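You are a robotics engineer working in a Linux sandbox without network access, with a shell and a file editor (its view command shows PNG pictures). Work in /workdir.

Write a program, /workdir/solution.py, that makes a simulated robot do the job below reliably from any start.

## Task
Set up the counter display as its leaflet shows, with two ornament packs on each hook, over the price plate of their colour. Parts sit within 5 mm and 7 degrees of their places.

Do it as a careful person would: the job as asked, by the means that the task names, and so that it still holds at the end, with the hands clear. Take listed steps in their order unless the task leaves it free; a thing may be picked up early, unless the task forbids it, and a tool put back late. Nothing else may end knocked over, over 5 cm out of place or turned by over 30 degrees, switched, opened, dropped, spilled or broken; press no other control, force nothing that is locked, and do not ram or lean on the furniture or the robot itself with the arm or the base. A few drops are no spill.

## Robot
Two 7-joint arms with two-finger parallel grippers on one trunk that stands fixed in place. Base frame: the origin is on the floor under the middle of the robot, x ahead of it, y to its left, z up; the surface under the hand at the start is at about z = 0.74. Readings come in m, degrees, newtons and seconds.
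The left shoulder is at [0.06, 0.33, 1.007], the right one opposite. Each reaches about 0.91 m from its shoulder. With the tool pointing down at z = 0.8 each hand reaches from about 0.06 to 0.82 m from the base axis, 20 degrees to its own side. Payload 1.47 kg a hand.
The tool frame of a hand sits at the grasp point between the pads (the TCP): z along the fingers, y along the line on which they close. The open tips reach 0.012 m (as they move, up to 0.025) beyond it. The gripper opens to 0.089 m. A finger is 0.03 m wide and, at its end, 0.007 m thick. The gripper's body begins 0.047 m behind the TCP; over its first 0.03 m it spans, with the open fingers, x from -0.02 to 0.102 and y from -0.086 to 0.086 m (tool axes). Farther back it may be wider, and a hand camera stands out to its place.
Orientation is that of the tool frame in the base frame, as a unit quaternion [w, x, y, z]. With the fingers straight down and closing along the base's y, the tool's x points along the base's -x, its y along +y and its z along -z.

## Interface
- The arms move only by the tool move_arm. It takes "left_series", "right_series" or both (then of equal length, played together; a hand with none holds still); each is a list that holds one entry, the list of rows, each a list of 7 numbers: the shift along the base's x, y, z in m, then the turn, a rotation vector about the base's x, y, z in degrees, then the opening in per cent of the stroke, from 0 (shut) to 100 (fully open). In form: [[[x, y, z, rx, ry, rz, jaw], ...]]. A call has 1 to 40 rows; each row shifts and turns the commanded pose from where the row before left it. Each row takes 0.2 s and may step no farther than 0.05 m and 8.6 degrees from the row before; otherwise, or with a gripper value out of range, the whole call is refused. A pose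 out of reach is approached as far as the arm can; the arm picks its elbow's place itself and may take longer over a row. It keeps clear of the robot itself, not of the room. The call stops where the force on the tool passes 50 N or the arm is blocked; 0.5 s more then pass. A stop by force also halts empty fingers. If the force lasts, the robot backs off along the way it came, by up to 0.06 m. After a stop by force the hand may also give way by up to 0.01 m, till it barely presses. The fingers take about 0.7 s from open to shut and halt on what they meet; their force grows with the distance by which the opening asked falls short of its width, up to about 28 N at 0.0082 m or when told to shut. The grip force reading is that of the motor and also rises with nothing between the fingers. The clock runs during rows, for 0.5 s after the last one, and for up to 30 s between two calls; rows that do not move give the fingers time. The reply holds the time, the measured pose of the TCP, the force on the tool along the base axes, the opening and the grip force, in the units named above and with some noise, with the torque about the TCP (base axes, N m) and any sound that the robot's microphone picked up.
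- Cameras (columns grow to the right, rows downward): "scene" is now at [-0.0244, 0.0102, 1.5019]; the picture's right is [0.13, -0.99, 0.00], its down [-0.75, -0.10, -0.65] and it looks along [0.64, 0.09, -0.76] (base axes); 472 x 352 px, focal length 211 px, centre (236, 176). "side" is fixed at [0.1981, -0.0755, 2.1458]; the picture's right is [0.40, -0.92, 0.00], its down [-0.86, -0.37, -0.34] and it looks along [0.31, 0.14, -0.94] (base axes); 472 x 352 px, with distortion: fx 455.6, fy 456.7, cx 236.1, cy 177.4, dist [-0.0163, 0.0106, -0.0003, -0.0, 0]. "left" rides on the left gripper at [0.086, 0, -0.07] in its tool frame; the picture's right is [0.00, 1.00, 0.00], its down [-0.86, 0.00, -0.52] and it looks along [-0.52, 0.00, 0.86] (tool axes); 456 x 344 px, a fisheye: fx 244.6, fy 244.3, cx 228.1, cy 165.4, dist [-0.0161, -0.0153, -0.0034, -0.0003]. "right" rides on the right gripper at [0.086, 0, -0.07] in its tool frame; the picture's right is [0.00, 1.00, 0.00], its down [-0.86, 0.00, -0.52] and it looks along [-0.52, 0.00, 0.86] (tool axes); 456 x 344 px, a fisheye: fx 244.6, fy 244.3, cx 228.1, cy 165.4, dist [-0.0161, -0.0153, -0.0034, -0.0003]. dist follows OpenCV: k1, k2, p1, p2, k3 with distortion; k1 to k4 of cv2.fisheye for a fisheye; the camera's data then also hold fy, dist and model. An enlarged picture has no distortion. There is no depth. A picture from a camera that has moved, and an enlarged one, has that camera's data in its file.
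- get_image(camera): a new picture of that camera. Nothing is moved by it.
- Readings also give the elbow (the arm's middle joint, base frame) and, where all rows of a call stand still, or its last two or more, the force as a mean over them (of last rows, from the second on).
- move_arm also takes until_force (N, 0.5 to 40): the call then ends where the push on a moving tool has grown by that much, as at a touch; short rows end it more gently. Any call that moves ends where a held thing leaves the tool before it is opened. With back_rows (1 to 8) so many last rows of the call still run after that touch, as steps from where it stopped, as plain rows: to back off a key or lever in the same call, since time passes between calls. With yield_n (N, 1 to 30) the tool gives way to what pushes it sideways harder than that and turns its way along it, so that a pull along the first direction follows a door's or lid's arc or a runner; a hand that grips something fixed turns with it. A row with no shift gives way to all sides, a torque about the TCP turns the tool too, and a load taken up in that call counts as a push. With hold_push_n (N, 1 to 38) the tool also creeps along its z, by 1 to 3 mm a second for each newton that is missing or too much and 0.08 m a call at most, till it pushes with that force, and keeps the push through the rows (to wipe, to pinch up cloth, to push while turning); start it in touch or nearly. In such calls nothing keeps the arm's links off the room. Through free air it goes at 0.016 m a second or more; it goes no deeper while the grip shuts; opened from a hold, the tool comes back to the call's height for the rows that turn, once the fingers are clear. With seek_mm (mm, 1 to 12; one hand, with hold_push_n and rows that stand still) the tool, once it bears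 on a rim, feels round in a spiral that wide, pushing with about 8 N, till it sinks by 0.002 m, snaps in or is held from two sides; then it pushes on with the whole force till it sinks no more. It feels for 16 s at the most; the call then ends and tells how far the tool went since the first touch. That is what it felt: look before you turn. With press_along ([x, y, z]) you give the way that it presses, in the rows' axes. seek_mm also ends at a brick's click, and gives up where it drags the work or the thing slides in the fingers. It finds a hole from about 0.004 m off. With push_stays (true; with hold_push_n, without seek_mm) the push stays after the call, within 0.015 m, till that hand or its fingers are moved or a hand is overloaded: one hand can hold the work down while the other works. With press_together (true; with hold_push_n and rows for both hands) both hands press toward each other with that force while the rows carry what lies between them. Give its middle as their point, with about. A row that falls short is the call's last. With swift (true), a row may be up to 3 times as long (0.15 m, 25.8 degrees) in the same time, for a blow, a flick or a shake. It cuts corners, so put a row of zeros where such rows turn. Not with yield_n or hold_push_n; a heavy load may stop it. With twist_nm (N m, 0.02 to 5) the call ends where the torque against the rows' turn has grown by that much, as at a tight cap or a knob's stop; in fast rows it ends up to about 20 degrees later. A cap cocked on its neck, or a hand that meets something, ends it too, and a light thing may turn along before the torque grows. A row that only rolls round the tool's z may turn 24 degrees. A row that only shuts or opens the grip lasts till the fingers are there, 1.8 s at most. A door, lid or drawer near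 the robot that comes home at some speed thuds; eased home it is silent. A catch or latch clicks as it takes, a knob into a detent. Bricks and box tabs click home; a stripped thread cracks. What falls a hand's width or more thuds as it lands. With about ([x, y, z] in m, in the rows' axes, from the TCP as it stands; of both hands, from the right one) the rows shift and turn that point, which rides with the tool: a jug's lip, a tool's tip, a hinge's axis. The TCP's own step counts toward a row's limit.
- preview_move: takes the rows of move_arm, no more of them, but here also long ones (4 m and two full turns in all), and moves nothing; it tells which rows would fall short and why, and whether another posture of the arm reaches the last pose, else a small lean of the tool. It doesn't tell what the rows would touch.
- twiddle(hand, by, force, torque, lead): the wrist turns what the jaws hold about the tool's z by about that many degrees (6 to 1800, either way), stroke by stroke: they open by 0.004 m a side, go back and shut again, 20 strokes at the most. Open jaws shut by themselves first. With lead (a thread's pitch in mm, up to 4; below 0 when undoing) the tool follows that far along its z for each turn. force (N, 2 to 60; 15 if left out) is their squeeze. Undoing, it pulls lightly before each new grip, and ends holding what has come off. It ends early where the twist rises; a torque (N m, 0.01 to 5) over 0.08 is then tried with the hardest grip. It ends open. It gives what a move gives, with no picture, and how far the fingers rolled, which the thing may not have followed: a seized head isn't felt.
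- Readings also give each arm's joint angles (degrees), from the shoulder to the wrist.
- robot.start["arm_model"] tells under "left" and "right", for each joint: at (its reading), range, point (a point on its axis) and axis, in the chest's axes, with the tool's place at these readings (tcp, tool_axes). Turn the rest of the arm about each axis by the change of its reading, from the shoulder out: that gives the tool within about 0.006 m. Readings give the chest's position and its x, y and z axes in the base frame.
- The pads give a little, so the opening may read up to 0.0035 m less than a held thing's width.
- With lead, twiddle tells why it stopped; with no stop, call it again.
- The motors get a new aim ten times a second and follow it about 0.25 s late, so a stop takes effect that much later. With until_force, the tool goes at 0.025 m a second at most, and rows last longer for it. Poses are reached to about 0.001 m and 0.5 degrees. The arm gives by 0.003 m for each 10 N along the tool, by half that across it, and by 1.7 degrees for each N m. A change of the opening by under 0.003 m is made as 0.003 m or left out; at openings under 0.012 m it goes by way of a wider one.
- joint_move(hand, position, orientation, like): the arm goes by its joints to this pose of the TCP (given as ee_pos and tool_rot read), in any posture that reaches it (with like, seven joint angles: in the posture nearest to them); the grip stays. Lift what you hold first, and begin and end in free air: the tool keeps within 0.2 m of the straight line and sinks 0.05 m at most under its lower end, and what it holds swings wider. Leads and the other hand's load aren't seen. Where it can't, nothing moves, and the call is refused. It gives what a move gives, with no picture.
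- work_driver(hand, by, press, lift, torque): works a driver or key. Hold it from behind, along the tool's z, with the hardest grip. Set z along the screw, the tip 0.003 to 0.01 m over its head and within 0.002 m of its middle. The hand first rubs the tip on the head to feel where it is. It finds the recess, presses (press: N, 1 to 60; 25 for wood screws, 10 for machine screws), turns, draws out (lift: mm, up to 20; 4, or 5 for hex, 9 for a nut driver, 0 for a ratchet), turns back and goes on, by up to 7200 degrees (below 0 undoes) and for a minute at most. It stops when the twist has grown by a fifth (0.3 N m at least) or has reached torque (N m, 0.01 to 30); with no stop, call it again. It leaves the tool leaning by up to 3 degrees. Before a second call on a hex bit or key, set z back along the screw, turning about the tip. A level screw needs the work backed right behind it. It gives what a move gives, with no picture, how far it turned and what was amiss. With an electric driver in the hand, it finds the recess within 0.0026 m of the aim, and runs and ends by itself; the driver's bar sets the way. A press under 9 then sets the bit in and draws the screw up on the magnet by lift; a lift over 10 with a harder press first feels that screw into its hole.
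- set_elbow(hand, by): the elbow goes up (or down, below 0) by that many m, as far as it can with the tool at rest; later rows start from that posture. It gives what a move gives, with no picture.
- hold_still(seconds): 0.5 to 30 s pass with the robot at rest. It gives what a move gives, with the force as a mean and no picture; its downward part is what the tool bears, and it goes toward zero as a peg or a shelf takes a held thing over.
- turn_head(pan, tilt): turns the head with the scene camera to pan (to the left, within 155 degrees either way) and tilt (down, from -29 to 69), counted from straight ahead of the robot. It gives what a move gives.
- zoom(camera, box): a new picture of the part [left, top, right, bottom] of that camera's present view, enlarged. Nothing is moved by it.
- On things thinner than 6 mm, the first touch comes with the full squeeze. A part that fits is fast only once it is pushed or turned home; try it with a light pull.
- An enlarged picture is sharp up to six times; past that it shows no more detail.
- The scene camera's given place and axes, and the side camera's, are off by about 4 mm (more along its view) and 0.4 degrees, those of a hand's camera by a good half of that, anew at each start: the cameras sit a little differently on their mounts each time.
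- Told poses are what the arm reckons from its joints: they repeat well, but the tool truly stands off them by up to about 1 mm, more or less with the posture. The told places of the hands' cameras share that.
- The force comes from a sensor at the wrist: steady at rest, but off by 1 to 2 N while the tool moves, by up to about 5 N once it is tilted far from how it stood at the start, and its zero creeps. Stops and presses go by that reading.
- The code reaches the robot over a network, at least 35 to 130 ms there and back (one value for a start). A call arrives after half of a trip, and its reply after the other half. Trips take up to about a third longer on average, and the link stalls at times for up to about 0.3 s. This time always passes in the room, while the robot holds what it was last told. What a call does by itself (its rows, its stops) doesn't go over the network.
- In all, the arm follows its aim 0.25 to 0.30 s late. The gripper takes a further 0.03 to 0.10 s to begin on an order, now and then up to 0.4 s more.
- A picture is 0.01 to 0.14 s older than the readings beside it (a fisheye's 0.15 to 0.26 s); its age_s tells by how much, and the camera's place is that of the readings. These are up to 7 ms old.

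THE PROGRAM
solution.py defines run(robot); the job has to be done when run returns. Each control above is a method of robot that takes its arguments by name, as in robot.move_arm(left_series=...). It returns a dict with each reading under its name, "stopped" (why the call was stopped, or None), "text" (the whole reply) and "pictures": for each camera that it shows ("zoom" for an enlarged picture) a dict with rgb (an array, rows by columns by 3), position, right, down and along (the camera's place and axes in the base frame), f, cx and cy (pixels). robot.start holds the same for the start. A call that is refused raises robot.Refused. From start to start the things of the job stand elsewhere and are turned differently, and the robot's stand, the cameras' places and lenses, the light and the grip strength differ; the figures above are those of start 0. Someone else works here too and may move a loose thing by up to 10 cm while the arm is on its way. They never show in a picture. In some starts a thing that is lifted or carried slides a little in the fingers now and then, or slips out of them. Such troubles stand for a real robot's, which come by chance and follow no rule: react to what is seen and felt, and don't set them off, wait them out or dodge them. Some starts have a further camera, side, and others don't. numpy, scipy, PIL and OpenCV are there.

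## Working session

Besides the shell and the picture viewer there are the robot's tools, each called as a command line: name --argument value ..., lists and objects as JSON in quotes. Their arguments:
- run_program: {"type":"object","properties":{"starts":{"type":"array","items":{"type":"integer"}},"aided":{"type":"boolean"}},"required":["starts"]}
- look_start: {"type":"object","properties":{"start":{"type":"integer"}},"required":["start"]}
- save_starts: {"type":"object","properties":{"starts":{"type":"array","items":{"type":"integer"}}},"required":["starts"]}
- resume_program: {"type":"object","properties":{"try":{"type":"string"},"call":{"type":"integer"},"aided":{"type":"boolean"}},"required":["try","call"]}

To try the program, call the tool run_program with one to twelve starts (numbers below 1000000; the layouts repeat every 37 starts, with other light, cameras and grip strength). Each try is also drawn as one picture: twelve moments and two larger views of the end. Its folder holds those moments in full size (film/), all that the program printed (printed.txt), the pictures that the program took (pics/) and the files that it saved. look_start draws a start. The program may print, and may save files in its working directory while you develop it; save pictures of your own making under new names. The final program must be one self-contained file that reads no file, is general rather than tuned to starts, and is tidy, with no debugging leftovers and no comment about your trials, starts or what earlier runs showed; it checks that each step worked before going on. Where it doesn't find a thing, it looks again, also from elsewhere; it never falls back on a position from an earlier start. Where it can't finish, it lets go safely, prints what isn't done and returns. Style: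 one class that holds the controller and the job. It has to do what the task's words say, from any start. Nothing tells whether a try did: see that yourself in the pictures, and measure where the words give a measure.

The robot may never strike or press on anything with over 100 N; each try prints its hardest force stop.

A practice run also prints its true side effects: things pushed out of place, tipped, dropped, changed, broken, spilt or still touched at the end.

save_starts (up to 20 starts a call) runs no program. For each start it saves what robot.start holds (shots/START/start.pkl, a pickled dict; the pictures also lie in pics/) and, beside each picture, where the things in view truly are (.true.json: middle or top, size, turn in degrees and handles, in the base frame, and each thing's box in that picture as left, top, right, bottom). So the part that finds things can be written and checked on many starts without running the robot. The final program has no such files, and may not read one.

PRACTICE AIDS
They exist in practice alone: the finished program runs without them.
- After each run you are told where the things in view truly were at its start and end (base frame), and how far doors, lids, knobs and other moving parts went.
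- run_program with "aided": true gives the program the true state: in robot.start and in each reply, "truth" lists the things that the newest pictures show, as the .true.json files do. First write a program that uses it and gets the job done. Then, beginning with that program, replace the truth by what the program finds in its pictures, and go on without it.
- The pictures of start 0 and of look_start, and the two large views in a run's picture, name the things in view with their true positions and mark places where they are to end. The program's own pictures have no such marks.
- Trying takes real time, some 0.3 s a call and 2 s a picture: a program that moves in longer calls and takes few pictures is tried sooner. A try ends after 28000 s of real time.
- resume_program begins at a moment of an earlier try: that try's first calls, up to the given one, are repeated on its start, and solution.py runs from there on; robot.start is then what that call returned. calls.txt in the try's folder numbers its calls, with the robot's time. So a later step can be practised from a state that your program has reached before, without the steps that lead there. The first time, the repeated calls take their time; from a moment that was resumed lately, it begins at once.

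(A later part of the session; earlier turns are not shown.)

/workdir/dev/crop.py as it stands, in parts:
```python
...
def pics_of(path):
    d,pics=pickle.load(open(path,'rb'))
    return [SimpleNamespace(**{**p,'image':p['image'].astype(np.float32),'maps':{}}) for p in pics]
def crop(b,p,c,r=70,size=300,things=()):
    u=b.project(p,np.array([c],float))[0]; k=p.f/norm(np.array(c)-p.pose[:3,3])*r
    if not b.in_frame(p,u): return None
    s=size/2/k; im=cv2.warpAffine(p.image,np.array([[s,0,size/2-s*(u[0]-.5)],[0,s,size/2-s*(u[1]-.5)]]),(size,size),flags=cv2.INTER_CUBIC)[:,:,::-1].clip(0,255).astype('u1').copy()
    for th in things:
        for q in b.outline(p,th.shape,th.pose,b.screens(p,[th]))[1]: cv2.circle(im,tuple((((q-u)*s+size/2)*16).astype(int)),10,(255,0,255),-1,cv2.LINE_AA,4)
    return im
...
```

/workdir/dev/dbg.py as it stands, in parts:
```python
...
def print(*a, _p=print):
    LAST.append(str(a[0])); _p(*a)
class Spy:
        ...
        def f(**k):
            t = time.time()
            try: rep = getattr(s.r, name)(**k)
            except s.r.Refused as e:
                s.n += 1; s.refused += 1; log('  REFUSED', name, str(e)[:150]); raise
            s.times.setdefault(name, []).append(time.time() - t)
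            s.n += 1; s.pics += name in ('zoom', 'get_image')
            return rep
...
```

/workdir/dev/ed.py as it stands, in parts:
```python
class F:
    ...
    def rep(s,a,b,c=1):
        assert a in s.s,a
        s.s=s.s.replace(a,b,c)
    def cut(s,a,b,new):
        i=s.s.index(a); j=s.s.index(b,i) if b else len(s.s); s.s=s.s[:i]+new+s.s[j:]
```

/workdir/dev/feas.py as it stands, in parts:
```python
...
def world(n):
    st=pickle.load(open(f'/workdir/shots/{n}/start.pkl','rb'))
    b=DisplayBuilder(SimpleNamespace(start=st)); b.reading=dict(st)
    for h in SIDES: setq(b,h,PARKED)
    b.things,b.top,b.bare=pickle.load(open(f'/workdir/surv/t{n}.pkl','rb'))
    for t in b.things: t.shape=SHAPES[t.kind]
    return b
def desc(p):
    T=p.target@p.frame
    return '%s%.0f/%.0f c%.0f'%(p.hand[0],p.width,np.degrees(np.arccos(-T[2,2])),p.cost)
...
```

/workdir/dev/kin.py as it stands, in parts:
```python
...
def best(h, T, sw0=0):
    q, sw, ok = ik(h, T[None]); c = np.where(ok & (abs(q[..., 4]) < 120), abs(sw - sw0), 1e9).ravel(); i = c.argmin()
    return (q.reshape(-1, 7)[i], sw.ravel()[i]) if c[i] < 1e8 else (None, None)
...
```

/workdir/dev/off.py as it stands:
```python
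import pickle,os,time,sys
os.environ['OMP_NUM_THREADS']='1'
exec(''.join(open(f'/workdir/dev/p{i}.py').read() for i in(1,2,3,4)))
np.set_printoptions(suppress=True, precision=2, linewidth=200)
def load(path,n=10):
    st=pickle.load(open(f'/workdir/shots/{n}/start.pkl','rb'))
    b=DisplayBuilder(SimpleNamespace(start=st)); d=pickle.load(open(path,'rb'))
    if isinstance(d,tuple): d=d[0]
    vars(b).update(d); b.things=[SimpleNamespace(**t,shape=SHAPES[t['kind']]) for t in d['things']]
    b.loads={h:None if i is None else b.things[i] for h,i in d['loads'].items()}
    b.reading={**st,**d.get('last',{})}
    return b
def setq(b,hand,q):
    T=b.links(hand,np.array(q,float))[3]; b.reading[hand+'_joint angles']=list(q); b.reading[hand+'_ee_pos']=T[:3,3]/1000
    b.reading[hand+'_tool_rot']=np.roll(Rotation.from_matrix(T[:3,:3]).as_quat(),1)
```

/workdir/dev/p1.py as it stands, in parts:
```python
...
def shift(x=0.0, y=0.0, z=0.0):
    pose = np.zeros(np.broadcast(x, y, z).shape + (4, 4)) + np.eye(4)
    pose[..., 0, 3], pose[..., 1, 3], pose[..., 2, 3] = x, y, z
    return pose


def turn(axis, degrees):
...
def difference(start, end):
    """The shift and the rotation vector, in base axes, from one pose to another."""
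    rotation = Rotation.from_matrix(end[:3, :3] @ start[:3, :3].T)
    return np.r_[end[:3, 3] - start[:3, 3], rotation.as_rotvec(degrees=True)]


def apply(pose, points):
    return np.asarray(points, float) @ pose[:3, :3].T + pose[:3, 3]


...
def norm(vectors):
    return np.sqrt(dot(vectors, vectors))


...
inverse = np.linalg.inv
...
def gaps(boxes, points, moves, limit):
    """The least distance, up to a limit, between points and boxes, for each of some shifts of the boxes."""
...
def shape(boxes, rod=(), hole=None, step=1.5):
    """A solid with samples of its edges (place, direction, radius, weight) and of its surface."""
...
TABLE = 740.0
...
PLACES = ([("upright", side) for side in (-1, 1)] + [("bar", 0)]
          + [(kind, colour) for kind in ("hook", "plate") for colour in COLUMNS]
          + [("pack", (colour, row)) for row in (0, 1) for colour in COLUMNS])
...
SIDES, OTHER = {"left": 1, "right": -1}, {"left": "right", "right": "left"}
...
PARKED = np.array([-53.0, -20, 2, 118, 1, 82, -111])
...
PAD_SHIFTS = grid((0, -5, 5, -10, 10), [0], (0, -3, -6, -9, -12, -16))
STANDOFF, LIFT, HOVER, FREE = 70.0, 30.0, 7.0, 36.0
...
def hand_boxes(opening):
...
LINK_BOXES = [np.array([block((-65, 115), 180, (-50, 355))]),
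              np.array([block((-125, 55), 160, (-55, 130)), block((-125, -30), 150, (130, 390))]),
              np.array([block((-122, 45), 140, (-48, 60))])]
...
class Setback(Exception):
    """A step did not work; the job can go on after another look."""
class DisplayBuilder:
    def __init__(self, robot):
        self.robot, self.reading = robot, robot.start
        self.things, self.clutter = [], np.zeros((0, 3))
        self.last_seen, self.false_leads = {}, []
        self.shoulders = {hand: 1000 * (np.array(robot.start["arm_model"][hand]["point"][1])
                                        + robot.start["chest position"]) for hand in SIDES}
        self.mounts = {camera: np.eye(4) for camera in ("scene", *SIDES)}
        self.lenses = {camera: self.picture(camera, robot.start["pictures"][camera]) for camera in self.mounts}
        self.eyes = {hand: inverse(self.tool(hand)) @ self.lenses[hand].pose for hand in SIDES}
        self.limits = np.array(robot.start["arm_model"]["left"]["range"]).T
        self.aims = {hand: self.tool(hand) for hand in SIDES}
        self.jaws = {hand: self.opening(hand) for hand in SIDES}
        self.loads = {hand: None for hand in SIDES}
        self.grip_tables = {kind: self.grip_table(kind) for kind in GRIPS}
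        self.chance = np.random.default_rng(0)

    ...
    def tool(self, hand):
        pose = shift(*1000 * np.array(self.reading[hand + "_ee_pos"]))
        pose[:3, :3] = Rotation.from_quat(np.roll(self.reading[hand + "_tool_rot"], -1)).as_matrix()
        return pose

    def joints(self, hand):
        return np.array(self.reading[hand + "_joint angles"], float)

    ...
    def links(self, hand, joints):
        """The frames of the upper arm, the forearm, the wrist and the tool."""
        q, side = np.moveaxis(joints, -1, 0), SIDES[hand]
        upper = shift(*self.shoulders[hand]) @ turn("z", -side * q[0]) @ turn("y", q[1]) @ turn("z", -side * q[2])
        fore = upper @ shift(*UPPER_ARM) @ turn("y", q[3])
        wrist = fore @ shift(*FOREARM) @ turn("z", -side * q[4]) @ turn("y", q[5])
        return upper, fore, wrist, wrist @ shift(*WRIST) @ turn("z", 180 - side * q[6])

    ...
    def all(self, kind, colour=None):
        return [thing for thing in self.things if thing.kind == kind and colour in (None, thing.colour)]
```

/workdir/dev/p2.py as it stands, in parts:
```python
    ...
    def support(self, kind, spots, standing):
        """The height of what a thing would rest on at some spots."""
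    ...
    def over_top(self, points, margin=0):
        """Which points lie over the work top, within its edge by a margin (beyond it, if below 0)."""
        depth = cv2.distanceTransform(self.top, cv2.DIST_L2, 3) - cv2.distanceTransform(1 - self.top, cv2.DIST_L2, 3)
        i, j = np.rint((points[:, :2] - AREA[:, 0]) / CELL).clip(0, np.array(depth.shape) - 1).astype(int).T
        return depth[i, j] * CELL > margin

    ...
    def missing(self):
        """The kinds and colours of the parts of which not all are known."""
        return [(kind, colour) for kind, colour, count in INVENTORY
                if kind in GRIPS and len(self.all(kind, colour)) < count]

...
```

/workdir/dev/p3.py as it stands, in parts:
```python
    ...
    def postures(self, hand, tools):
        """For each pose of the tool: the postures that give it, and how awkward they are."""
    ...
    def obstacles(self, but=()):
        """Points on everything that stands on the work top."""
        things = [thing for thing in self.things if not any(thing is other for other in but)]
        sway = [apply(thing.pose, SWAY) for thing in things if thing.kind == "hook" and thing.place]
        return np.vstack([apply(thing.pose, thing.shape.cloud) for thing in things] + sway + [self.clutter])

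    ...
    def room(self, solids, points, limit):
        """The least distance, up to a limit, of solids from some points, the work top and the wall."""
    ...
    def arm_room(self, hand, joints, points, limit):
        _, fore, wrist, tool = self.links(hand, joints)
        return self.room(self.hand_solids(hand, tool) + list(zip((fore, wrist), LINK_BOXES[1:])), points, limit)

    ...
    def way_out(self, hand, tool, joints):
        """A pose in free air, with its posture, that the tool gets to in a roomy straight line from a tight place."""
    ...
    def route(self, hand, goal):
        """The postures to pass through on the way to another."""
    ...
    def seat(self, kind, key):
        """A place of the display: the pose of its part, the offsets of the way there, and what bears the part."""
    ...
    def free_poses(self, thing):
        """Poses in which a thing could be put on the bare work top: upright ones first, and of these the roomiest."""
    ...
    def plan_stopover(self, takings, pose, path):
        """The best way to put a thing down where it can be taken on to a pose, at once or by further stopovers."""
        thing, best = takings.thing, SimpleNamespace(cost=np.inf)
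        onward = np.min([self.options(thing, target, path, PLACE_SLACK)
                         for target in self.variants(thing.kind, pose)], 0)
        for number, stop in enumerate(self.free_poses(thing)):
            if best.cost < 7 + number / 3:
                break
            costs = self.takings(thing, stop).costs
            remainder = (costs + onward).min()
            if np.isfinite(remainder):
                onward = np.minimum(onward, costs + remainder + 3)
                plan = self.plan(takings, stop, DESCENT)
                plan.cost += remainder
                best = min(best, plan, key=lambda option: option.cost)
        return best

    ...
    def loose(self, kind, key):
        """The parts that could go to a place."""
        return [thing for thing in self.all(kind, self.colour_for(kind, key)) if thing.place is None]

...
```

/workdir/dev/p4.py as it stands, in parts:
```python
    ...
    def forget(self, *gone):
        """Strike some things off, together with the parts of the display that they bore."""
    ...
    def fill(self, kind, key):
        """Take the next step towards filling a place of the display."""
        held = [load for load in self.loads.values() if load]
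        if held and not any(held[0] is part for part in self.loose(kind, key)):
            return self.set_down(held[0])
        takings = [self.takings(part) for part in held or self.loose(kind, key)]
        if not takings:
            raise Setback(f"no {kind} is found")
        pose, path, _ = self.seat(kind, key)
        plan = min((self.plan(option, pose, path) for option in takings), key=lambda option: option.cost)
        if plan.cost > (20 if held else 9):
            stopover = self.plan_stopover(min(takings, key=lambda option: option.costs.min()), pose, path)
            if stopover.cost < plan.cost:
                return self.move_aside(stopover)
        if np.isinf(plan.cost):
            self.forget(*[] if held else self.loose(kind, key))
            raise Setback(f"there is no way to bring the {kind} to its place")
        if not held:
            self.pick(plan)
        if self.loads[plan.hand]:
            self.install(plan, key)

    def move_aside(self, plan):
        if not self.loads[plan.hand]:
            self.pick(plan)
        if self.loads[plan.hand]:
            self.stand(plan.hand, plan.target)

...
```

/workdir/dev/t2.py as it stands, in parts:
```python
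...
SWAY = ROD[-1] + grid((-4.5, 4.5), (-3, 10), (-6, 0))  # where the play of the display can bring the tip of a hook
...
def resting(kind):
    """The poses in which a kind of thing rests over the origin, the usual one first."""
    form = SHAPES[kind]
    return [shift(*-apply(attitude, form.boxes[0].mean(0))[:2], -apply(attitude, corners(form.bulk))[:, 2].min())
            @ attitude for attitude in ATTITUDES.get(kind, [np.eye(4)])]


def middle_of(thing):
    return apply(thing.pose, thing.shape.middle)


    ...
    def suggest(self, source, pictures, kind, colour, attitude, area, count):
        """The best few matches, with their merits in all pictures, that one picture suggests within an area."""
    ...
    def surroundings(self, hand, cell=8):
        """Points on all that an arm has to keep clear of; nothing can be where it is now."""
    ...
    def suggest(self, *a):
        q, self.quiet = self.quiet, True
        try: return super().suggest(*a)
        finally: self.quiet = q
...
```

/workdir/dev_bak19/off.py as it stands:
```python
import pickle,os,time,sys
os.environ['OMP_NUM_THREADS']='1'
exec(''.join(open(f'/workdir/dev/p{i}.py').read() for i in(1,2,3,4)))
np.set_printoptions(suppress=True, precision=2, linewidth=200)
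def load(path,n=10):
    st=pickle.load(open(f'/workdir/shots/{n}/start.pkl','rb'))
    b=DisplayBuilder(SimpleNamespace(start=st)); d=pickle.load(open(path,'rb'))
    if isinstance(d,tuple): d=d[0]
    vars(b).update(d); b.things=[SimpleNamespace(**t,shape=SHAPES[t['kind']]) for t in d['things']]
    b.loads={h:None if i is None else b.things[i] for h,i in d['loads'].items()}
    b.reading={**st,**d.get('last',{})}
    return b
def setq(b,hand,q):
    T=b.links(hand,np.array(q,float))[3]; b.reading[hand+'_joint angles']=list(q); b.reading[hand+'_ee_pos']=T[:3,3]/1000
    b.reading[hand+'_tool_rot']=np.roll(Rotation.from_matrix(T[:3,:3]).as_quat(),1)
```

```bash
cd /workdir/dev; cat > t_red3.py <<'E'
exec(open('/workdir/dev/feas.py').read().split("if __name__")[0])
for n in map(int,sys.argv[1:]):
    b=world(n)
    for kind,key in PLACES[:7]:
        t=b.loose(kind,key)[0]; t.pose=b.seat(kind,key)[0]; t.place=key
    base=b.all('base')[0].pose
    print([(t.kind,np.round(t.pose[:2,3]).tolist()) for t in b.things if t.place is None])
    pose,path,_=b.seat('plate','red'); th=b.loose('plate','red')[0]; tab=b.grip_tables['plate']
    for row,fr in enumerate(tab.frames):
        T=pose@fr; loc=inverse(base)@T
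        if tab.widths[row]!=4 or not -0.75<T[2,2]<-0.2 or abs(fr[0,3]-12*np.sign(-loc[0,2]))>9 or loc[2,0]<0: continue
        for hand in SIDES:
            paths=np.stack([T,shift(*path[0])@T,T@shift(z=-STANDOFF)])[None]
            J,C=b.postures(hand,paths); C=C.mean(1)[0]; J=J[0,0]
            if not np.isfinite(C).any(): continue
            print(n,hand,'z',np.round(loc[:3,2],2))
            for k in np.flatnonzero(np.isfinite(C))[::3]:
                fs=list(zip(b.links(hand,J[k])[1:3],LINK_BOXES[1:]))
                res=[(round(b.room([s],apply(t.pose,t.shape.cloud),40)),t.kind,i) for t in b.things if t is not th for i,s in enumerate(fs)]
                print('   c%.1f'%C[k],np.round(J[k]),min(res), 'free',[round(b.room([s],np.zeros((0,3)),99)) for s in fs])
            shut=hand_boxes(4)
            res=[]
            for t in b.things:
                if t is th: continue
                pts=np.vstack([apply(t.pose,t.shape.cloud)]+([apply(t.pose,SWAY)] if t.kind=='hook' else []))
                g=np.min([gaps(shut,apply(inverse(T),pts)-s@T[:3,:3],PAD_SHIFTS,15) for s in path],0); g[~np.isfinite(tab.costs[row])]=-1
                if g.max()<15: res.append((t.kind,t.place,round(g.max(),1)))
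            print('   hand',res)
E
python3 t_red3.py 19 21 | cut -c1-260 | head -70
```

```text
[('leaflet', [765.0, -1.0]), ('base', [651.0, -12.0]), ('pack', [447.0, -127.0]), ('pack', [574.0, -296.0]), ('pack', [741.0, -218.0]), ('pack', [583.0, -220.0]), ('plate', [663.0, 247.0]), ('pack', [688.0, -253.0]), ('pack', [824.0, -338.0]), ('plate', [588.0
19 right z [ 0.97 -0.   -0.26]
   c3.4 [  42.   88.  -65.   73.  145.  106. -120.] (0, 'pack', 0) free [42, 3]
   c2.3 [ -29.   92.   69.   75.    5.   40. -105.] (0, 'pack', 0) free [29, 7]
   c1.2 [ -22.   80.   52.   73.   35.   45. -120.] (0, 'pack', 0) free [36, 3]
   hand [('base', None, np.float64(0.8)), ('hook', 'blue', np.float64(5.0)), ('plate', 'blue', np.float64(0.0)), ('pack', None, np.float64(0.0)), ('pack', None, np.float64(3.5))]
19 right z [ 0.87 -0.   -0.5 ]
   c2.5 [  44.   77.  -61.   74.  123.   94. -120.] (0, 'bar', 0) free [96, 59]
   c1.8 [-26.  82.  64.  78.  -5.  36. -90.] (0, 'pack', 1) free [65, 71]
   c1.0 [ -19.   72.   50.   77.   22.   38. -105.] (1, 'upright', 0) free [78, 63]
   c0.4 [  -2.   61.   22.   74.   57.   50. -120.] (0, 'bar', 0) free [99, 59]
   hand [('base', None, np.float64(9.8)), ('hook', 'blue', np.float64(10.5)), ('plate', 'blue', np.float64(12.3))]
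19 right z [ 0.71 -0.   -0.71]
   c2.5 [-26.  88.  75.  74. -45.  46. -60.] (10, 'upright', 1) free [99, 87]
   c1.3 [-20.  73.  57.  77. -14.  38. -75.] (6, 'upright', 0) free [99, 99]
   c0.7 [-11.  64.  41.  77.  13.  38. -90.] (4, 'upright', 0) free [99, 99]
   c0.3 [   5.   57.   16.   75.   44.   45. -105.] (8, 'hook', 0) free [99, 99]
   hand [('base', None, np.float64(11.6)), ('hook', 'blue', np.float64(0.0)), ('hook', 'red', np.float64(6.1))]
19 left z [-0.71  0.   -0.71]
   c0.4 [  21.   62.   -8.   63.   62.   61. -110.] (5, 'bar', 0) free [99, 99]
   c0.4 [ -2.  66.  33.  66.  20.  47. -95.] (10, 'upright', 1) free [99, 99]
   c1.2 [-13.  76.  55.  66. -11.  46. -80.] (10, 'upright', 0) free [99, 99]
   hand [('base', None, np.float64(11.6)), ('hook', 'red', np.float64(6.1)), ('hook', 'green', np.float64(0.0))]
19 left z [-0.87  0.   -0.5 ]
   c2.0 [  37.   76.  -50.   63.  112.   89. -120.] (0, 'bar', 0) free [94, 59]
   c0.4 [  -0.   67.   24.   64.   48.   55. -115.] (0, 'upright', 0) free [99, 60]
   c1.1 [ -15.   78.   53.   66.   12.   46. -100.] (10, 'upright', 0) free [73, 65]
   c2.3 [-21.  91.  72.  66. -19.  47. -85.] (15, 'upright', 1) free [66, 62]
   hand [('base', None, np.float64(9.8)), ('hook', 'green', np.float64(10.5))]
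19 left z [-0.97  0.   -0.26]
   c2.0 [  29.   80.  -42.   59.  120.   95. -125.] (0, 'rack', 1) free [41, 3]
   c0.9 [ -10.   79.   41.   60.   42.   57. -120.] (0, 'rack', 1) free [36, 3]
   c2.1 [ -21.   93.   68.   62.    6.   50. -105.] (0, 'rack', 1) free [26, 7]
   hand [('base', None, np.float64(0.4)), ('hook', 'green', np.float64(5.0))]
19 right z [ 0.71 -0.   -0.71]
   c2.1 [  46.   72.  -59.   73.  106.   84. -115.] (10, 'upright', 0) free [99, 99]
   c1.7 [-25.  78.  63.  77. -25.  40. -70.] (18, 'upright', 0) free [99, 97]
   c0.9 [-17.  67.  48.  78.   3.  38. -85.] (12, 'upright', 0) free [99, 99]
   c0.4 [  -4.   58.   28.   77.   31.   42. -100.] (11, 'upright', 0) free [99, 99]
   c0.5 [  27.   57.  -20.   73.   74.   62. -115.] (0, 'bar', 0) free [99, 99]
   hand [('base', None, np.float64(11.7)), ('hook', 'blue', np.float64(0.0)), ('hook', 'red', np.float64(11.7))]
19 left z [-0.71  0.   -0.71]
   c0.3 [  18.   61.   -4.   64.   58.   59. -110.] (9, 'bar', 0) free [99, 99]
   c0.5 [ -4.  66.  35.  67.  18.  47. -95.] (14, 'upright', 0) free [99, 99]
   c1.2 [-15.  76.  56.  67. -12.  46. -80.] (17, 'upright', 0) free [99, 99]
   hand [('base', None, np.float64(11.6)), ('hook', 'red', np.float64(11.7)), ('hook', 'green', np.float64(0.0))]
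[('leaflet', [813.0, 50.0]), ('base', [635.0, 26.0]), ('pack', [444.0, -163.0]), ('pack', [809.0, -269.0]), ('pack', [434.0, -293.0]), ('pack', [522.0, -248.0]), ('plate', [687.0, 255.0]), ('pack', [654.0, -268.0]), ('pack', [700.0, -161.0]), ('plate', [607.0,
21 right z [ 0.97  0.   -0.26]
   c3.2 [  42.   88.  -63.   67.  142.  105. -120.] (0, 'pack', 1) free [40, 3]
   c2.2 [ -22.   93.   68.   68.    5.   45. -105.] (0, 'pack', 0) free [27, 7]
   c1.0 [ -13.   79.   47.   67.   38.   51. -120.] (0, 'pack', 0) free [35, 3]
   hand [('base', None, np.float64(0.8)), ('hook', 'blue', np.float64(5.0)), ('plate', 'blue', np.float64(0.0)), ('pack', None, np.float64(0.0))]
21 right z [ 0.87  0.   -0.5 ]
   c3.5 [  48.   87.  -72.   70.  135.  101. -115.] (0, 'upright', 0) free [98, 60]
   c1.8 [-21.  84.  65.  72.  -7.  41. -90.] (10, 'pack', 1) free [66, 71]
   c0.9 [ -13.   73.   48.   72.   22.   43. -105.] (5, 'upright', 0) free [78, 63]
   c0.3 [   7.   63.   14.   68.   61.   57. -120.] (0, 'bar', 0) free [99, 59]
   hand [('base', None, np.float64(9.8)), ('hook', 'blue', np.float64(10.5)), ('plate', 'blue', np.float64(12.3))]
21 right z [ 0.71 -0.   -0.71]
   c2.4 [-20.  87.  74.  70. -40.  48. -65.] (10, 'upright', 1) free [99, 92]
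   c1.1 [-13.  73.  54.  72.  -8.  42. -80.] (7, 'upright', 0) free [99, 99]
   c0.5 [ -2.  63.  34.  71.  21.  43. -95.] (8, 'upright', 0) free [99, 99]
   c0.3 [  20.   58.   -3.   68.   59.   56. -110.] (7, 'bar', 0) free [99, 99]
   hand [('base', None, np.float64(11.6)), ('hook', 'blue', np.float64(0.0)), ('hook', 'red', np.float64(6.1))]
21 left z [-0.71  0.   -0.71]
   c2.8 [  53.   77.  -70.   79.  115.   91. -115.] (6, 'upright', 0) free [99, 99]
   c0.3 [  -2.   54.   24.   82.   39.   41. -105.] (9, 'upright', 0) free [99, 99]
   c0.8 [-16.  62.  44.  84.  11.  35. -90.] (4, 'upright', 0) free [99, 99]
   c1.4 [-24.  72.  58.  84. -15.  36. -75.] (6, 'upright', 0) free [99, 99]
   c2.4 [-31.  86.  73.  81. -43.  43. -60.] (10, 'upright', 1) free [98, 87]
```

```bash
cd /workdir/dev; python3 - <<'E'
from ed import F
with F('p3.py') as f:
    f.rep('''        sway = [apply(thing.pose, SWAY) for thing in things if thing.kind == "hook" and thing.place]
''','''        sway = [apply(thing.pose, SWAY) for thing in things if thing.kind == "hook" and thing.place and self.wary]
''')
with F('p1.py') as f:
    f.rep('''        self.last_seen, self.false_leads = {}, []
''','''        self.last_seen, self.false_leads = {}, []
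        self.wary = True  # whether to keep clear of all the room in which the hooks may sway
''')
with F('p4.py') as f:
    f.cut('''        takings = [self.takings(part) for part in held or self.loose(kind, key)]''','''        if np.isinf(plan.cost):
            self.forget(*[] if held''','''        if not self.loose(kind, key):
            raise Setback(f"no {kind} is found")
        pose, path, _ = self.seat(kind, key)
        for self.wary in (True, False):
            takings = [self.takings(part) for part in held or self.loose(kind, key)]
            plan = min((self.plan(option, pose, path) for option in takings), key=lambda option: option.cost)
            if plan.cost > (20 if held else 9):
                stopover = self.plan_stopover(min(takings, key=lambda option: option.costs.min()), pose, path)
                if stopover.cost < plan.cost:
                    return self.move_aside(stopover)
            if np.isfinite(plan.cost):
                break
''')
with F('p3.py') as f:
    f.rep('''        for number, stop in enumerate(self.free_poses(thing)):
            if best.cost''','''        for number, stop in enumerate(self.free_poses(thing) if np.isfinite(onward).any() else ()):
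            if best.cost''')
E
cat ed.py; grep -n "def fill" -A32 p4.py; python3 feas.py 19 21 | sed -E 's/up:[^ ]+ c[0-9]+ //g'
```

```text
class F:
    def __init__(s,n): s.n='/workdir/dev/'+n; s.s=open(s.n).read()
    def __enter__(s): return s
    def __exit__(s,t,*a):
        if t is None: open(s.n,'w').write(s.s)
    def rep(s,a,b,c=1):
        assert a in s.s,a
        s.s=s.s.replace(a,b,c)
    def cut(s,a,b,new):
        i=s.s.index(a); j=s.s.index(b,i) if b else len(s.s); s.s=s.s[:i]+new+s.s[j:]
507:    def fill(self, kind, key):
508-        """Take the next step towards filling a place of the display."""
509-        held = [load for load in self.loads.values() if load]
510-        if held and not any(held[0] is part for part in self.loose(kind, key)):
511-            return self.set_down(held[0])
512-        if not self.loose(kind, key):
513-            raise Setback(f"no {kind} is found")
514-        pose, path, _ = self.seat(kind, key)
515-        for self.wary in (True, False):
516-            takings = [self.takings(part) for part in held or self.loose(kind, key)]
517-            plan = min((self.plan(option, pose, path) for option in takings), key=lambda option: option.cost)
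518-            if plan.cost > (20 if held else 9):
519-                stopover = self.plan_stopover(min(takings, key=lambda option: option.costs.min()), pose, path)
520-                if stopover.cost < plan.cost:
521-                    return self.move_aside(stopover)
522-            if np.isfinite(plan.cost):
523-                break
524-        if np.isinf(plan.cost):
525-            self.forget(*[] if held else self.loose(kind, key))
526-            raise Setback(f"there is no way to bring the {kind} to its place")
527-        if not held:
528-            self.pick(plan)
529-        if self.loads[plan.hand]:
530-            self.install(plan, key)
531-
532-    def move_aside(self, plan):
533-        if not self.loads[plan.hand]:
534-            self.pick(plan)
535-        if self.loads[plan.hand]:
536-            self.stand(plan.hand, plan.target)
537-
538-    def set_down(self, load):
539-        """Stand a load on any free spot of the work top."""
19 32s ba:l6/0 c2 ho:r12/0 c3 ho:l12/0 c3 ho:l12/15 c3 pl:r4/30 c5 pl:l4/15 c8 pl:l4/30 c3 pa:r44/0 c2 pa:r44/15 c5 pa:r44/15 c7 pa:r44/0 c3 pa:r44/15 c3 pa:r44/15 c4
21 35s ba:r6/0 c3 ho:l12/0 c3 ho:l12/0 c3 ho:l12/0 c3 ASIDE-pl pl:r4/30 c3 pl:l4/15 c7 pl:l4/30 c3 pa:r44/0 c3 pa:r44/15 c5 pa:r44/15 c7 ASIDE-pa pa:r44/0 c3 pa:r44/15 c3 pa:r44/15 c4
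```

```bash
cd /workdir/dev; ls /workdir/runs/021_start41 | grep -v "^o" | tr '\n' ' '; echo; ls /workdir/runs/021_start43 | grep -v "^o" | tr '\n' ' '; echo; ls /workdir/runs/021_start44 | grep -v "^o" | tr '\n' ' '; echo; ls /workdir/runs/021_start39 | grep -v "^o" | tr '\n' ' '; cat crop.py; cat ../sm.sh ../lg.sh
```

```text
calls.txt film film.png log.txt pics printed.txt search0077_0.pkl search0394_1.pkl search0422_1.pkl search0443_1.pkl search0463_1.pkl search0475_1.pkl search0497_1.pkl search0517_1.pkl search0539_1.pkl search0561_1.pkl search0573_1.pkl search0593_1.pkl search0612_1.pkl search0635_1.pkl search0657_1.pkl solution.py state0102.pkl state0141.pkl state0178.pkl state0216.pkl state0253.pkl state0288.pkl state0323.pkl state0359.pkl state0394.pkl state0400.pkl state0407.pkl state0463.pkl state0561.pkl state0657.pkl upset0378.pkl upset0407.pkl upset0463.pkl upset0561.pkl upset0657.pkl 
calls.txt film film.png log.txt pics printed.txt search0078_0.pkl search0213_1.pkl search0299_1.pkl search0311_1.pkl search0323_1.pkl solution.py state0078.pkl state0110.pkl state0151.pkl state0186.pkl state0213.pkl state0246.pkl state0282.pkl state0299.pkl state0311.pkl state0323.pkl upset0199.pkl upset0282.pkl upset0299.pkl upset0311.pkl upset0323.pkl 
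calls.txt film film.png log.txt pics printed.txt search0078_0.pkl search0248_1.pkl search0270_1.pkl search0291_1.pkl search0313_1.pkl search0335_1.pkl solution.py state0078.pkl state0110.pkl state0149.pkl state0183.pkl state0220.pkl state0335.pkl upset0233.pkl upset0345.pkl 
calls.txt film film.png log.txt pics printed.txt search0078_0.pkl search0078_1.pkl solution.py state0078.pkl state0112.pkl state0132.pkl state0148.pkl state0181.pkl state0216.pkl state0251.pkl state0286.pkl state0319.pkl state0365.pkl upset0369.pkl exec(open('/workdir/dev/off.py').read())
import glob
def pics_of(path):
    d,pics=pickle.load(open(path,'rb'))
    return [SimpleNamespace(**{**p,'image':p['image'].astype(np.float32),'maps':{}}) for p in pics]
def crop(b,p,c,r=70,size=300,things=()):
    u=b.project(p,np.array([c],float))[0]; k=p.f/norm(np.array(c)-p.pose[:3,3])*r
    if not b.in_frame(p,u): return None
    s=size/2/k; im=cv2.warpAffine(p.image,np.array([[s,0,size/2-s*(u[0]-.5)],[0,s,size/2-s*(u[1]-.5)]]),(size,size),flags=cv2.INTER_CUBIC)[:,:,::-1].clip(0,255).astype('u1').copy()
    for th in things:
        for q in b.outline(p,th.shape,th.pose,b.screens(p,[th]))[1]: cv2.circle(im,tuple((((q-u)*s+size/2)*16).astype(int)),10,(255,0,255),-1,cv2.LINE_AA,4)
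    return im
def sheet(rows,name='/workdir/v/a.png'):
    rows=[np.hstack([i for i in r if i is not None]) for r in rows]; W=max(r.shape[1] for r in rows)
    cv2.imwrite(name,np.vstack([np.pad(r,((0,0),(0,W-r.shape[1]),(0,0))) for r in rows]))
#!/bin/bash
/workdir/lg.sh "$1" "${2:-.}" 300 | grep -v "fit o\|mounts\| grip " | sed 's/array(//g; s/np.float64//g; s/ cpu[0-9]* real[0-9]*//; s/ tcp.*//; s/ misfit \[(.[a-z]*., / mis/; s/))\]$//' | cut -c1-200 | awk '/^(==|##|\*\*|END|EXC)/{printf "\n%s", $0; next} {printf " |%s", $0}'; echo
#!/bin/bash
# lg.sh run_glob [from-regex] 
for d in /workdir/runs/$1; do echo "## $d"; sed -n "/${2:-.}/,\$p" $d/log.txt | sed '/^{/,$d' | sed 's/stopped in row.*/STOP/; s/  */ /g; s/-0\. /0 /g; s/-0\.\]/0]/g; s/\. / /g; s/\[ /[/g; s/ \]/]/g' | cut -c1-${3:-220}; done
```

```bash
cd /workdir/dev; cat > t_route.py <<'E'
exec(open('/workdir/dev/off.py').read())
for path in ('021_start39/upset0369','021_start44/upset0345'):
    b=load('/workdir/runs/%s.pkl'%path)
    for h in SIDES:
        if abs(b.joints(h)-PARKED).max()<15: continue
        print(path,h,np.round(b.joints(h)),np.round(b.tool(h)[:3,3]),'load',b.loads[h] and b.loads[h].kind,'room',b.arm_room(h,b.joints(h),b.surroundings(h),50))
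        q0=b.joints(h)
        for i in range(3):
            setq(b,h,q0); t=time.time()
            g,q=b.way_out(h,b.tool(h),b.joints(h)); print(' gate',np.round(difference(b.tool(h),g))); setq(b,h,q)
            try: print('  ',len(b.route(h,PARKED)),'%.1fs'%(time.time()-t))
            except Setback as e: print('  ',e)
E
python3 t_route.py
cat > t_lie.py <<'E'
exec(open('/workdir/dev/feas.py').read().split("if __name__")[0])
kind=sys.argv[1]; rng=np.random.default_rng(int(sys.argv[2]))
for trial in range(int(sys.argv[3])):
    n=int(rng.integers(37)); b=world(n); t0=time.time(); out=[]
    idx=rng.choice([i for i,p in enumerate(PLACES) if p[0]==kind])
    for k,key in PLACES[:idx]:
        t=b.loose(k,key)[0]; t.pose=b.seat(k,key)[0]; t.place=key
    cur=PLACES[idx]; th=b.loose(*cur)[0]
    b.things=[t for t in b.things if t is th or not any(t is x for x in b.loose(*cur))]
    atts=resting(kind); a=int(rng.integers(1,len(atts))) if len(sys.argv)<5 else int(sys.argv[4])
    base=b.all('base')[0].pose
    while True:
        s=rng.uniform(0,1); c=s*th.pose[:3,3]+(1-s)*b.seat(*cur)[0][:3,3]+rng.normal(0,50,3); c[2]=TABLE
        c[2]=b.support(kind,c[None],False)[0]
        pose=shift(*c)@turn('z',rng.uniform(0,360))@atts[a]
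        pts=b.obstacles([th]); pts=pts[pts[:,2]>c[2]+1]
        if b.over_top(c[None],30)[0] and gaps(th.shape.bulk,apply(inverse(pose),pts),np.zeros((1,3)),5)[0]>2: break
    th.pose=pose; near=gaps(th.shape.bulk,apply(inverse(pose),pts),np.zeros((1,3)),99)[0]
    def d2(p): return desc(p)+'(%.0f)'%np.degrees(np.arccos(-(p.thing.pose@p.frame)[2,2]))
    def aside(p): out.append('ASIDE %s up%s'%(d2(p),np.round(p.target[2,:3],1))); p.thing.pose=p.target
    def pick(p): out.append(d2(p)); p.thing.pose=p.target; p.thing.place=cur[1]
    b.move_aside=aside; b.pick=pick; b.forget=lambda *a: None
    for i in range(5):
        if th.place is not None: break
        try: b.fill(*cur)
        except Setback as e: out.append('FAIL pick %.1f'%b.takings(th).costs.min()); break
    print(n,cur[1],'att',a,np.round(apply(inverse(base),c)),'near %.0f'%near,'%.0fs'%(time.time()-t0),' '.join(out),flush=True)
E
(python3 t_lie.py hook 1 20 > /tmp/f1.txt 2>&1 &); python3 t_lie.py plate 1 20; sleep 20; cat /tmp/f1.txt
```

```text
021_start39/upset0369 left [ 85.  28. -54. 113.  48.  51. -88.] [481. -28. 865.] load None room 1.9879074585228338
 gate [  3.  49. 177.   0.   0.   0.]
   3 1.1s
 gate [  3.  49. 177.   0.   0.   0.]
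   3 1.0s
 gate [  3.  49. 177.   0.   0.   0.]
   3 1.2s
021_start44/upset0345 right [ 93.  47. -41.  90.  53.  51. -75.] [338. 261. 806.] load hook room 30.61088808948614
 gate [0. 0. 8. 0. 0. 0.]
   3 5.7s
 gate [0. 0. 8. 0. 0. 0.]
   3 5.8s
 gate [0. 0. 8. 0. 0. 0.]
   3 4.8s
17 red att 2 [-122.  -27.   12.] near 10 0s l4/60 c7(30)
35 green att 1 [-121. -194.    0.] near 61 21s l46/60 c31(30)
26 blue att 1 [-108.   95.    0.] near 3 40s ASIDE r46/30 c63(30) up[0. 1. 0.] l46/60 c31(30)
35 green att 2 [-182. -100.    0.] near 7 0s r4/30 c4(60)
24 red att 2 [-82. -21.  12.] near 20 32s ASIDE r4/75 c11(75) up[-1.  0.  0.] l4/60 c4(30)
27 red att 2 [-1. 15. 12.] near 51 12s ASIDE r4/75 c10(75) up[-1.  0.  0.] l4/60 c4(30)
11 red att 2 [-81.  -0.  12.] near 26 13s ASIDE r4/75 c15(75) up[-1.  0.  0.] ASIDE l4/60 c8(30) up[0. 0. 1.] l46/30 c5(30)
10 blue att 1 [-217.  -73.    0.] near 4 38s ASIDE r46/0 c49(0) up[0. 1. 0.] ASIDE l46/45 c38(45) up[0. 0. 1.] r4/30 c3(30)
25 green att 2 [-234.  -77.   13.] near 59 0s l4/30 c4(60)
7 green att 1 [-185.  -76.    0.] near 14 19s r46/45 c39(45)
9 red att 2 [-130. -116.    0.] near 37 0s l4/60 c4(30)
20 green att 1 [-207.  -26.    0.] near 3 41s FAIL pick inf
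17 red att 2 [-88.  53.  12.] near 21 39s FAIL pick inf
16 red att 1 [ -43. -120.    0.] near 29 40s ASIDE r46/0 c37(0) up[0. 1. 0.] l46/60 c31(30)
33 red att 1 [-67.   8.  12.] near 22 43s FAIL pick inf
35 red att 2 [ 3. 64. 12.] near 87 36s FAIL pick inf
3 green att 2 [-267.  -59.   13.] near 96 2s ASIDE l4/30 c6(60) up[0. 0. 1.] r4/30 c3(30)
14 blue att 1 [-356.  100.    0.] near 3 38s FAIL pick inf
32 red att 2 [-104.  -11.   12.] near 23 11s ASIDE r4/30 c7(30) up[-1.  0.  0.] l4/60 c4(30)
Still running in the background as job /tmp/bash_jobs.1000/2b5960dba103 (pid 6971).
```

```bash
cat /tmp/bash_jobs.1000/2b5960dba103/rc; tail -3 /tmp/bash_jobs.1000/2b5960dba103/stdout; echo; cat /tmp/f1.txt; ps aux | grep t_lie | head
```

```text
0
19 blue att 4 [45. 43. 12.] near 50 2s ASIDE l16/45 c12(45) up[0. 0. 1.] r12/0 c3(0)
28 blue att 3 [-116.   -2.   12.] near 17 11s FAIL pick 3.6
3 green att 4 [-122.  -24.   12.] near 19 2s l16/30 c11(60)

17 red att 4 [-89. -37.  12.] near 2 9s FAIL pick inf
35 blue att 2 [-184. -170.    0.] near 60 1s ASIDE l12/60 c11(30) up[0. 0. 1.] l12/45 c5(45)
33 blue att 3 [-91. -85.   0.] near 11 10s FAIL pick inf
9 blue att 3 [-228.  139.    0.] near 15 10s FAIL pick inf
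31 red att 2 [-200. -169.    0.] near 95 2s ASIDE l12/60 c11(30) up[0. 0. 1.] r12/15 c3(15)
26 green att 4 [90. 59. 12.] near 13 14s FAIL pick inf
1 green att 3 [-395. -191.    0.] near 99 11s FAIL pick 1.3
6 green att 1 [-18.   5.  12.] near 14 8s ASIDE l12/60 c16(60) up[-1.   0.1  0. ] l12/60 c7(30)
32 green att 1 [-179. -117.    0.] near 39 1s l12/60 c10(30)
29 red att 1 [-100.  -27.   12.] near 12 0s l12/45 c6(45)
29 green att 3 [-33. -22.  12.] near 14 9s FAIL pick inf
19 green att 4 [111. 129.   0.] near 57 11s FAIL pick 2.4
32 red att 3 [-353.  -81.    0.] near 62 9s FAIL pick 1.2
7 blue att 3 [-12.  19.  12.] near 59 12s FAIL pick 2.5
5 red att 1 [-392. -112.    0.] near 51 2s ASIDE l12/30 c11(60) up[0. 0. 1.] r12/15 c4(15)
14 blue att 2 [-204.  -48.    0.] near 48 1s ASIDE l12/60 c10(30) up[0. 0. 1.] l12/0 c3(0)
19 green att 1 [ 4. 45. 12.] near 52 5s ASIDE l12/60 c20(60) up[-1.   0.1  0. ] ASIDE l12/60 c9(30) up[0. 0. 1.] l12/0 c3(0)
19 blue att 4 [45. 43. 12.] near 50 2s ASIDE l16/45 c12(45) up[0. 0. 1.] r12/0 c3(0)
28 blue att 3 [-116.   -2.   12.] near 17 11s FAIL pick 3.6
3 green att 4 [-122.  -24.   12.] near 19 2s l16/30 c11(60)
agent     7004  0.0  0.0   4320  2692 ?        S    01:13   0:00 grep t_lie
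```

```bash
cd /workdir/dev; cat > t_pin.py <<'E'
exec(open('/workdir/dev/crop.py').read())
rows=[]
for run,kind,colour,c in (('021_start41','plate',None,(478,-114,763)),('021_start43','hook','dark',(513,96,745)),('021_start44','hook','dark',(647,139,747))):
    for f in sorted(glob.glob('/workdir/runs/%s/search*_1.pkl'%run))[:2]:
        b=load(f); pics=pics_of(f)
        ms=b.missing(); print(f[-30:],[p.camera for p in pics],ms)
        if not ms: continue
        k,col=ms[0]; t=time.time()
        leads=[l for s,a in product(pics,resting(k)) for l in b.suggest(s,pics,k,col,a,b.in_room,4)]
        leads.sort(key=lambda l:-l[0])
        print('  %.0fs'%(time.time()-t),[(round(float(m),2),np.round(middle_of(th)).tolist(),round(float(norm(middle_of(th)-c)))) for m,th in leads[:5]])
E
timeout 570 python3 t_pin.py
```

```text
s/021_start41/search0394_1.pkl ['scene'] [('plate', 'red')]
  2s [(0.9, [479.0, -115.0, 763.0], 1), (0.63, [494.0, -124.0, 755.0], 20), (0.63, [493.0, -107.0, 755.0], 18), (0.62, [492.0, -115.0, 763.0], 14), (0.61, [671.0, -475.0, 755.0], 409)]
s/021_start41/search0422_1.pkl ['scene'] [('plate', 'red')]
  2s [(0.9, [479.0, -115.0, 763.0], 1), (0.66, [493.0, -124.0, 755.0], 20), (0.63, [661.0, -468.0, 763.0], 399), (0.62, [505.0, -118.0, 742.0], 35), (0.61, [491.0, -115.0, 763.0], 13)]
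s/021_start43/search0213_1.pkl ['scene'] [('hook', 'dark')]
  10s [(0.84, [539.0, 120.0, 748.0], 35), (0.61, [977.0, 245.0, 748.0], 488), (0.56, [976.0, 245.0, 748.0], 486), (0.49, [685.0, 184.0, 748.0], 193), (0.46, [687.0, 167.0, 757.0], 188)]
s/021_start43/search0299_1.pkl ['scene'] [('hook', 'dark')]
  10s [(0.84, [539.0, 120.0, 748.0], 35), (0.63, [977.0, 245.0, 748.0], 487), (0.6, [976.0, 245.0, 748.0], 486), (0.59, [785.0, 123.0, 757.0], 274), (0.5, [687.0, 184.0, 748.0], 195)]
s/021_start44/search0248_1.pkl ['scene'] [('hook', 'dark')]
  11s [(0.63, [599.0, -255.0, 746.0], 397), (0.63, [593.0, -252.0, 757.0], 395), (0.51, [608.0, 415.0, 757.0], 279), (0.43, [681.0, -26.0, 748.0], 168), (0.42, [675.0, -12.0, 757.0], 154)]
s/021_start44/search0270_1.pkl ['scene', 'left', 'left'] [('hook', 'dark')]
  28s [(0.63, [599.0, -255.0, 746.0], 397), (0.63, [593.0, -252.0, 757.0], 395), (0.52, [633.0, 166.0, 748.0], 31), (0.43, [631.0, 171.0, 757.0], 37), (0.43, [875.0, 460.0, 748.0], 394)]
```

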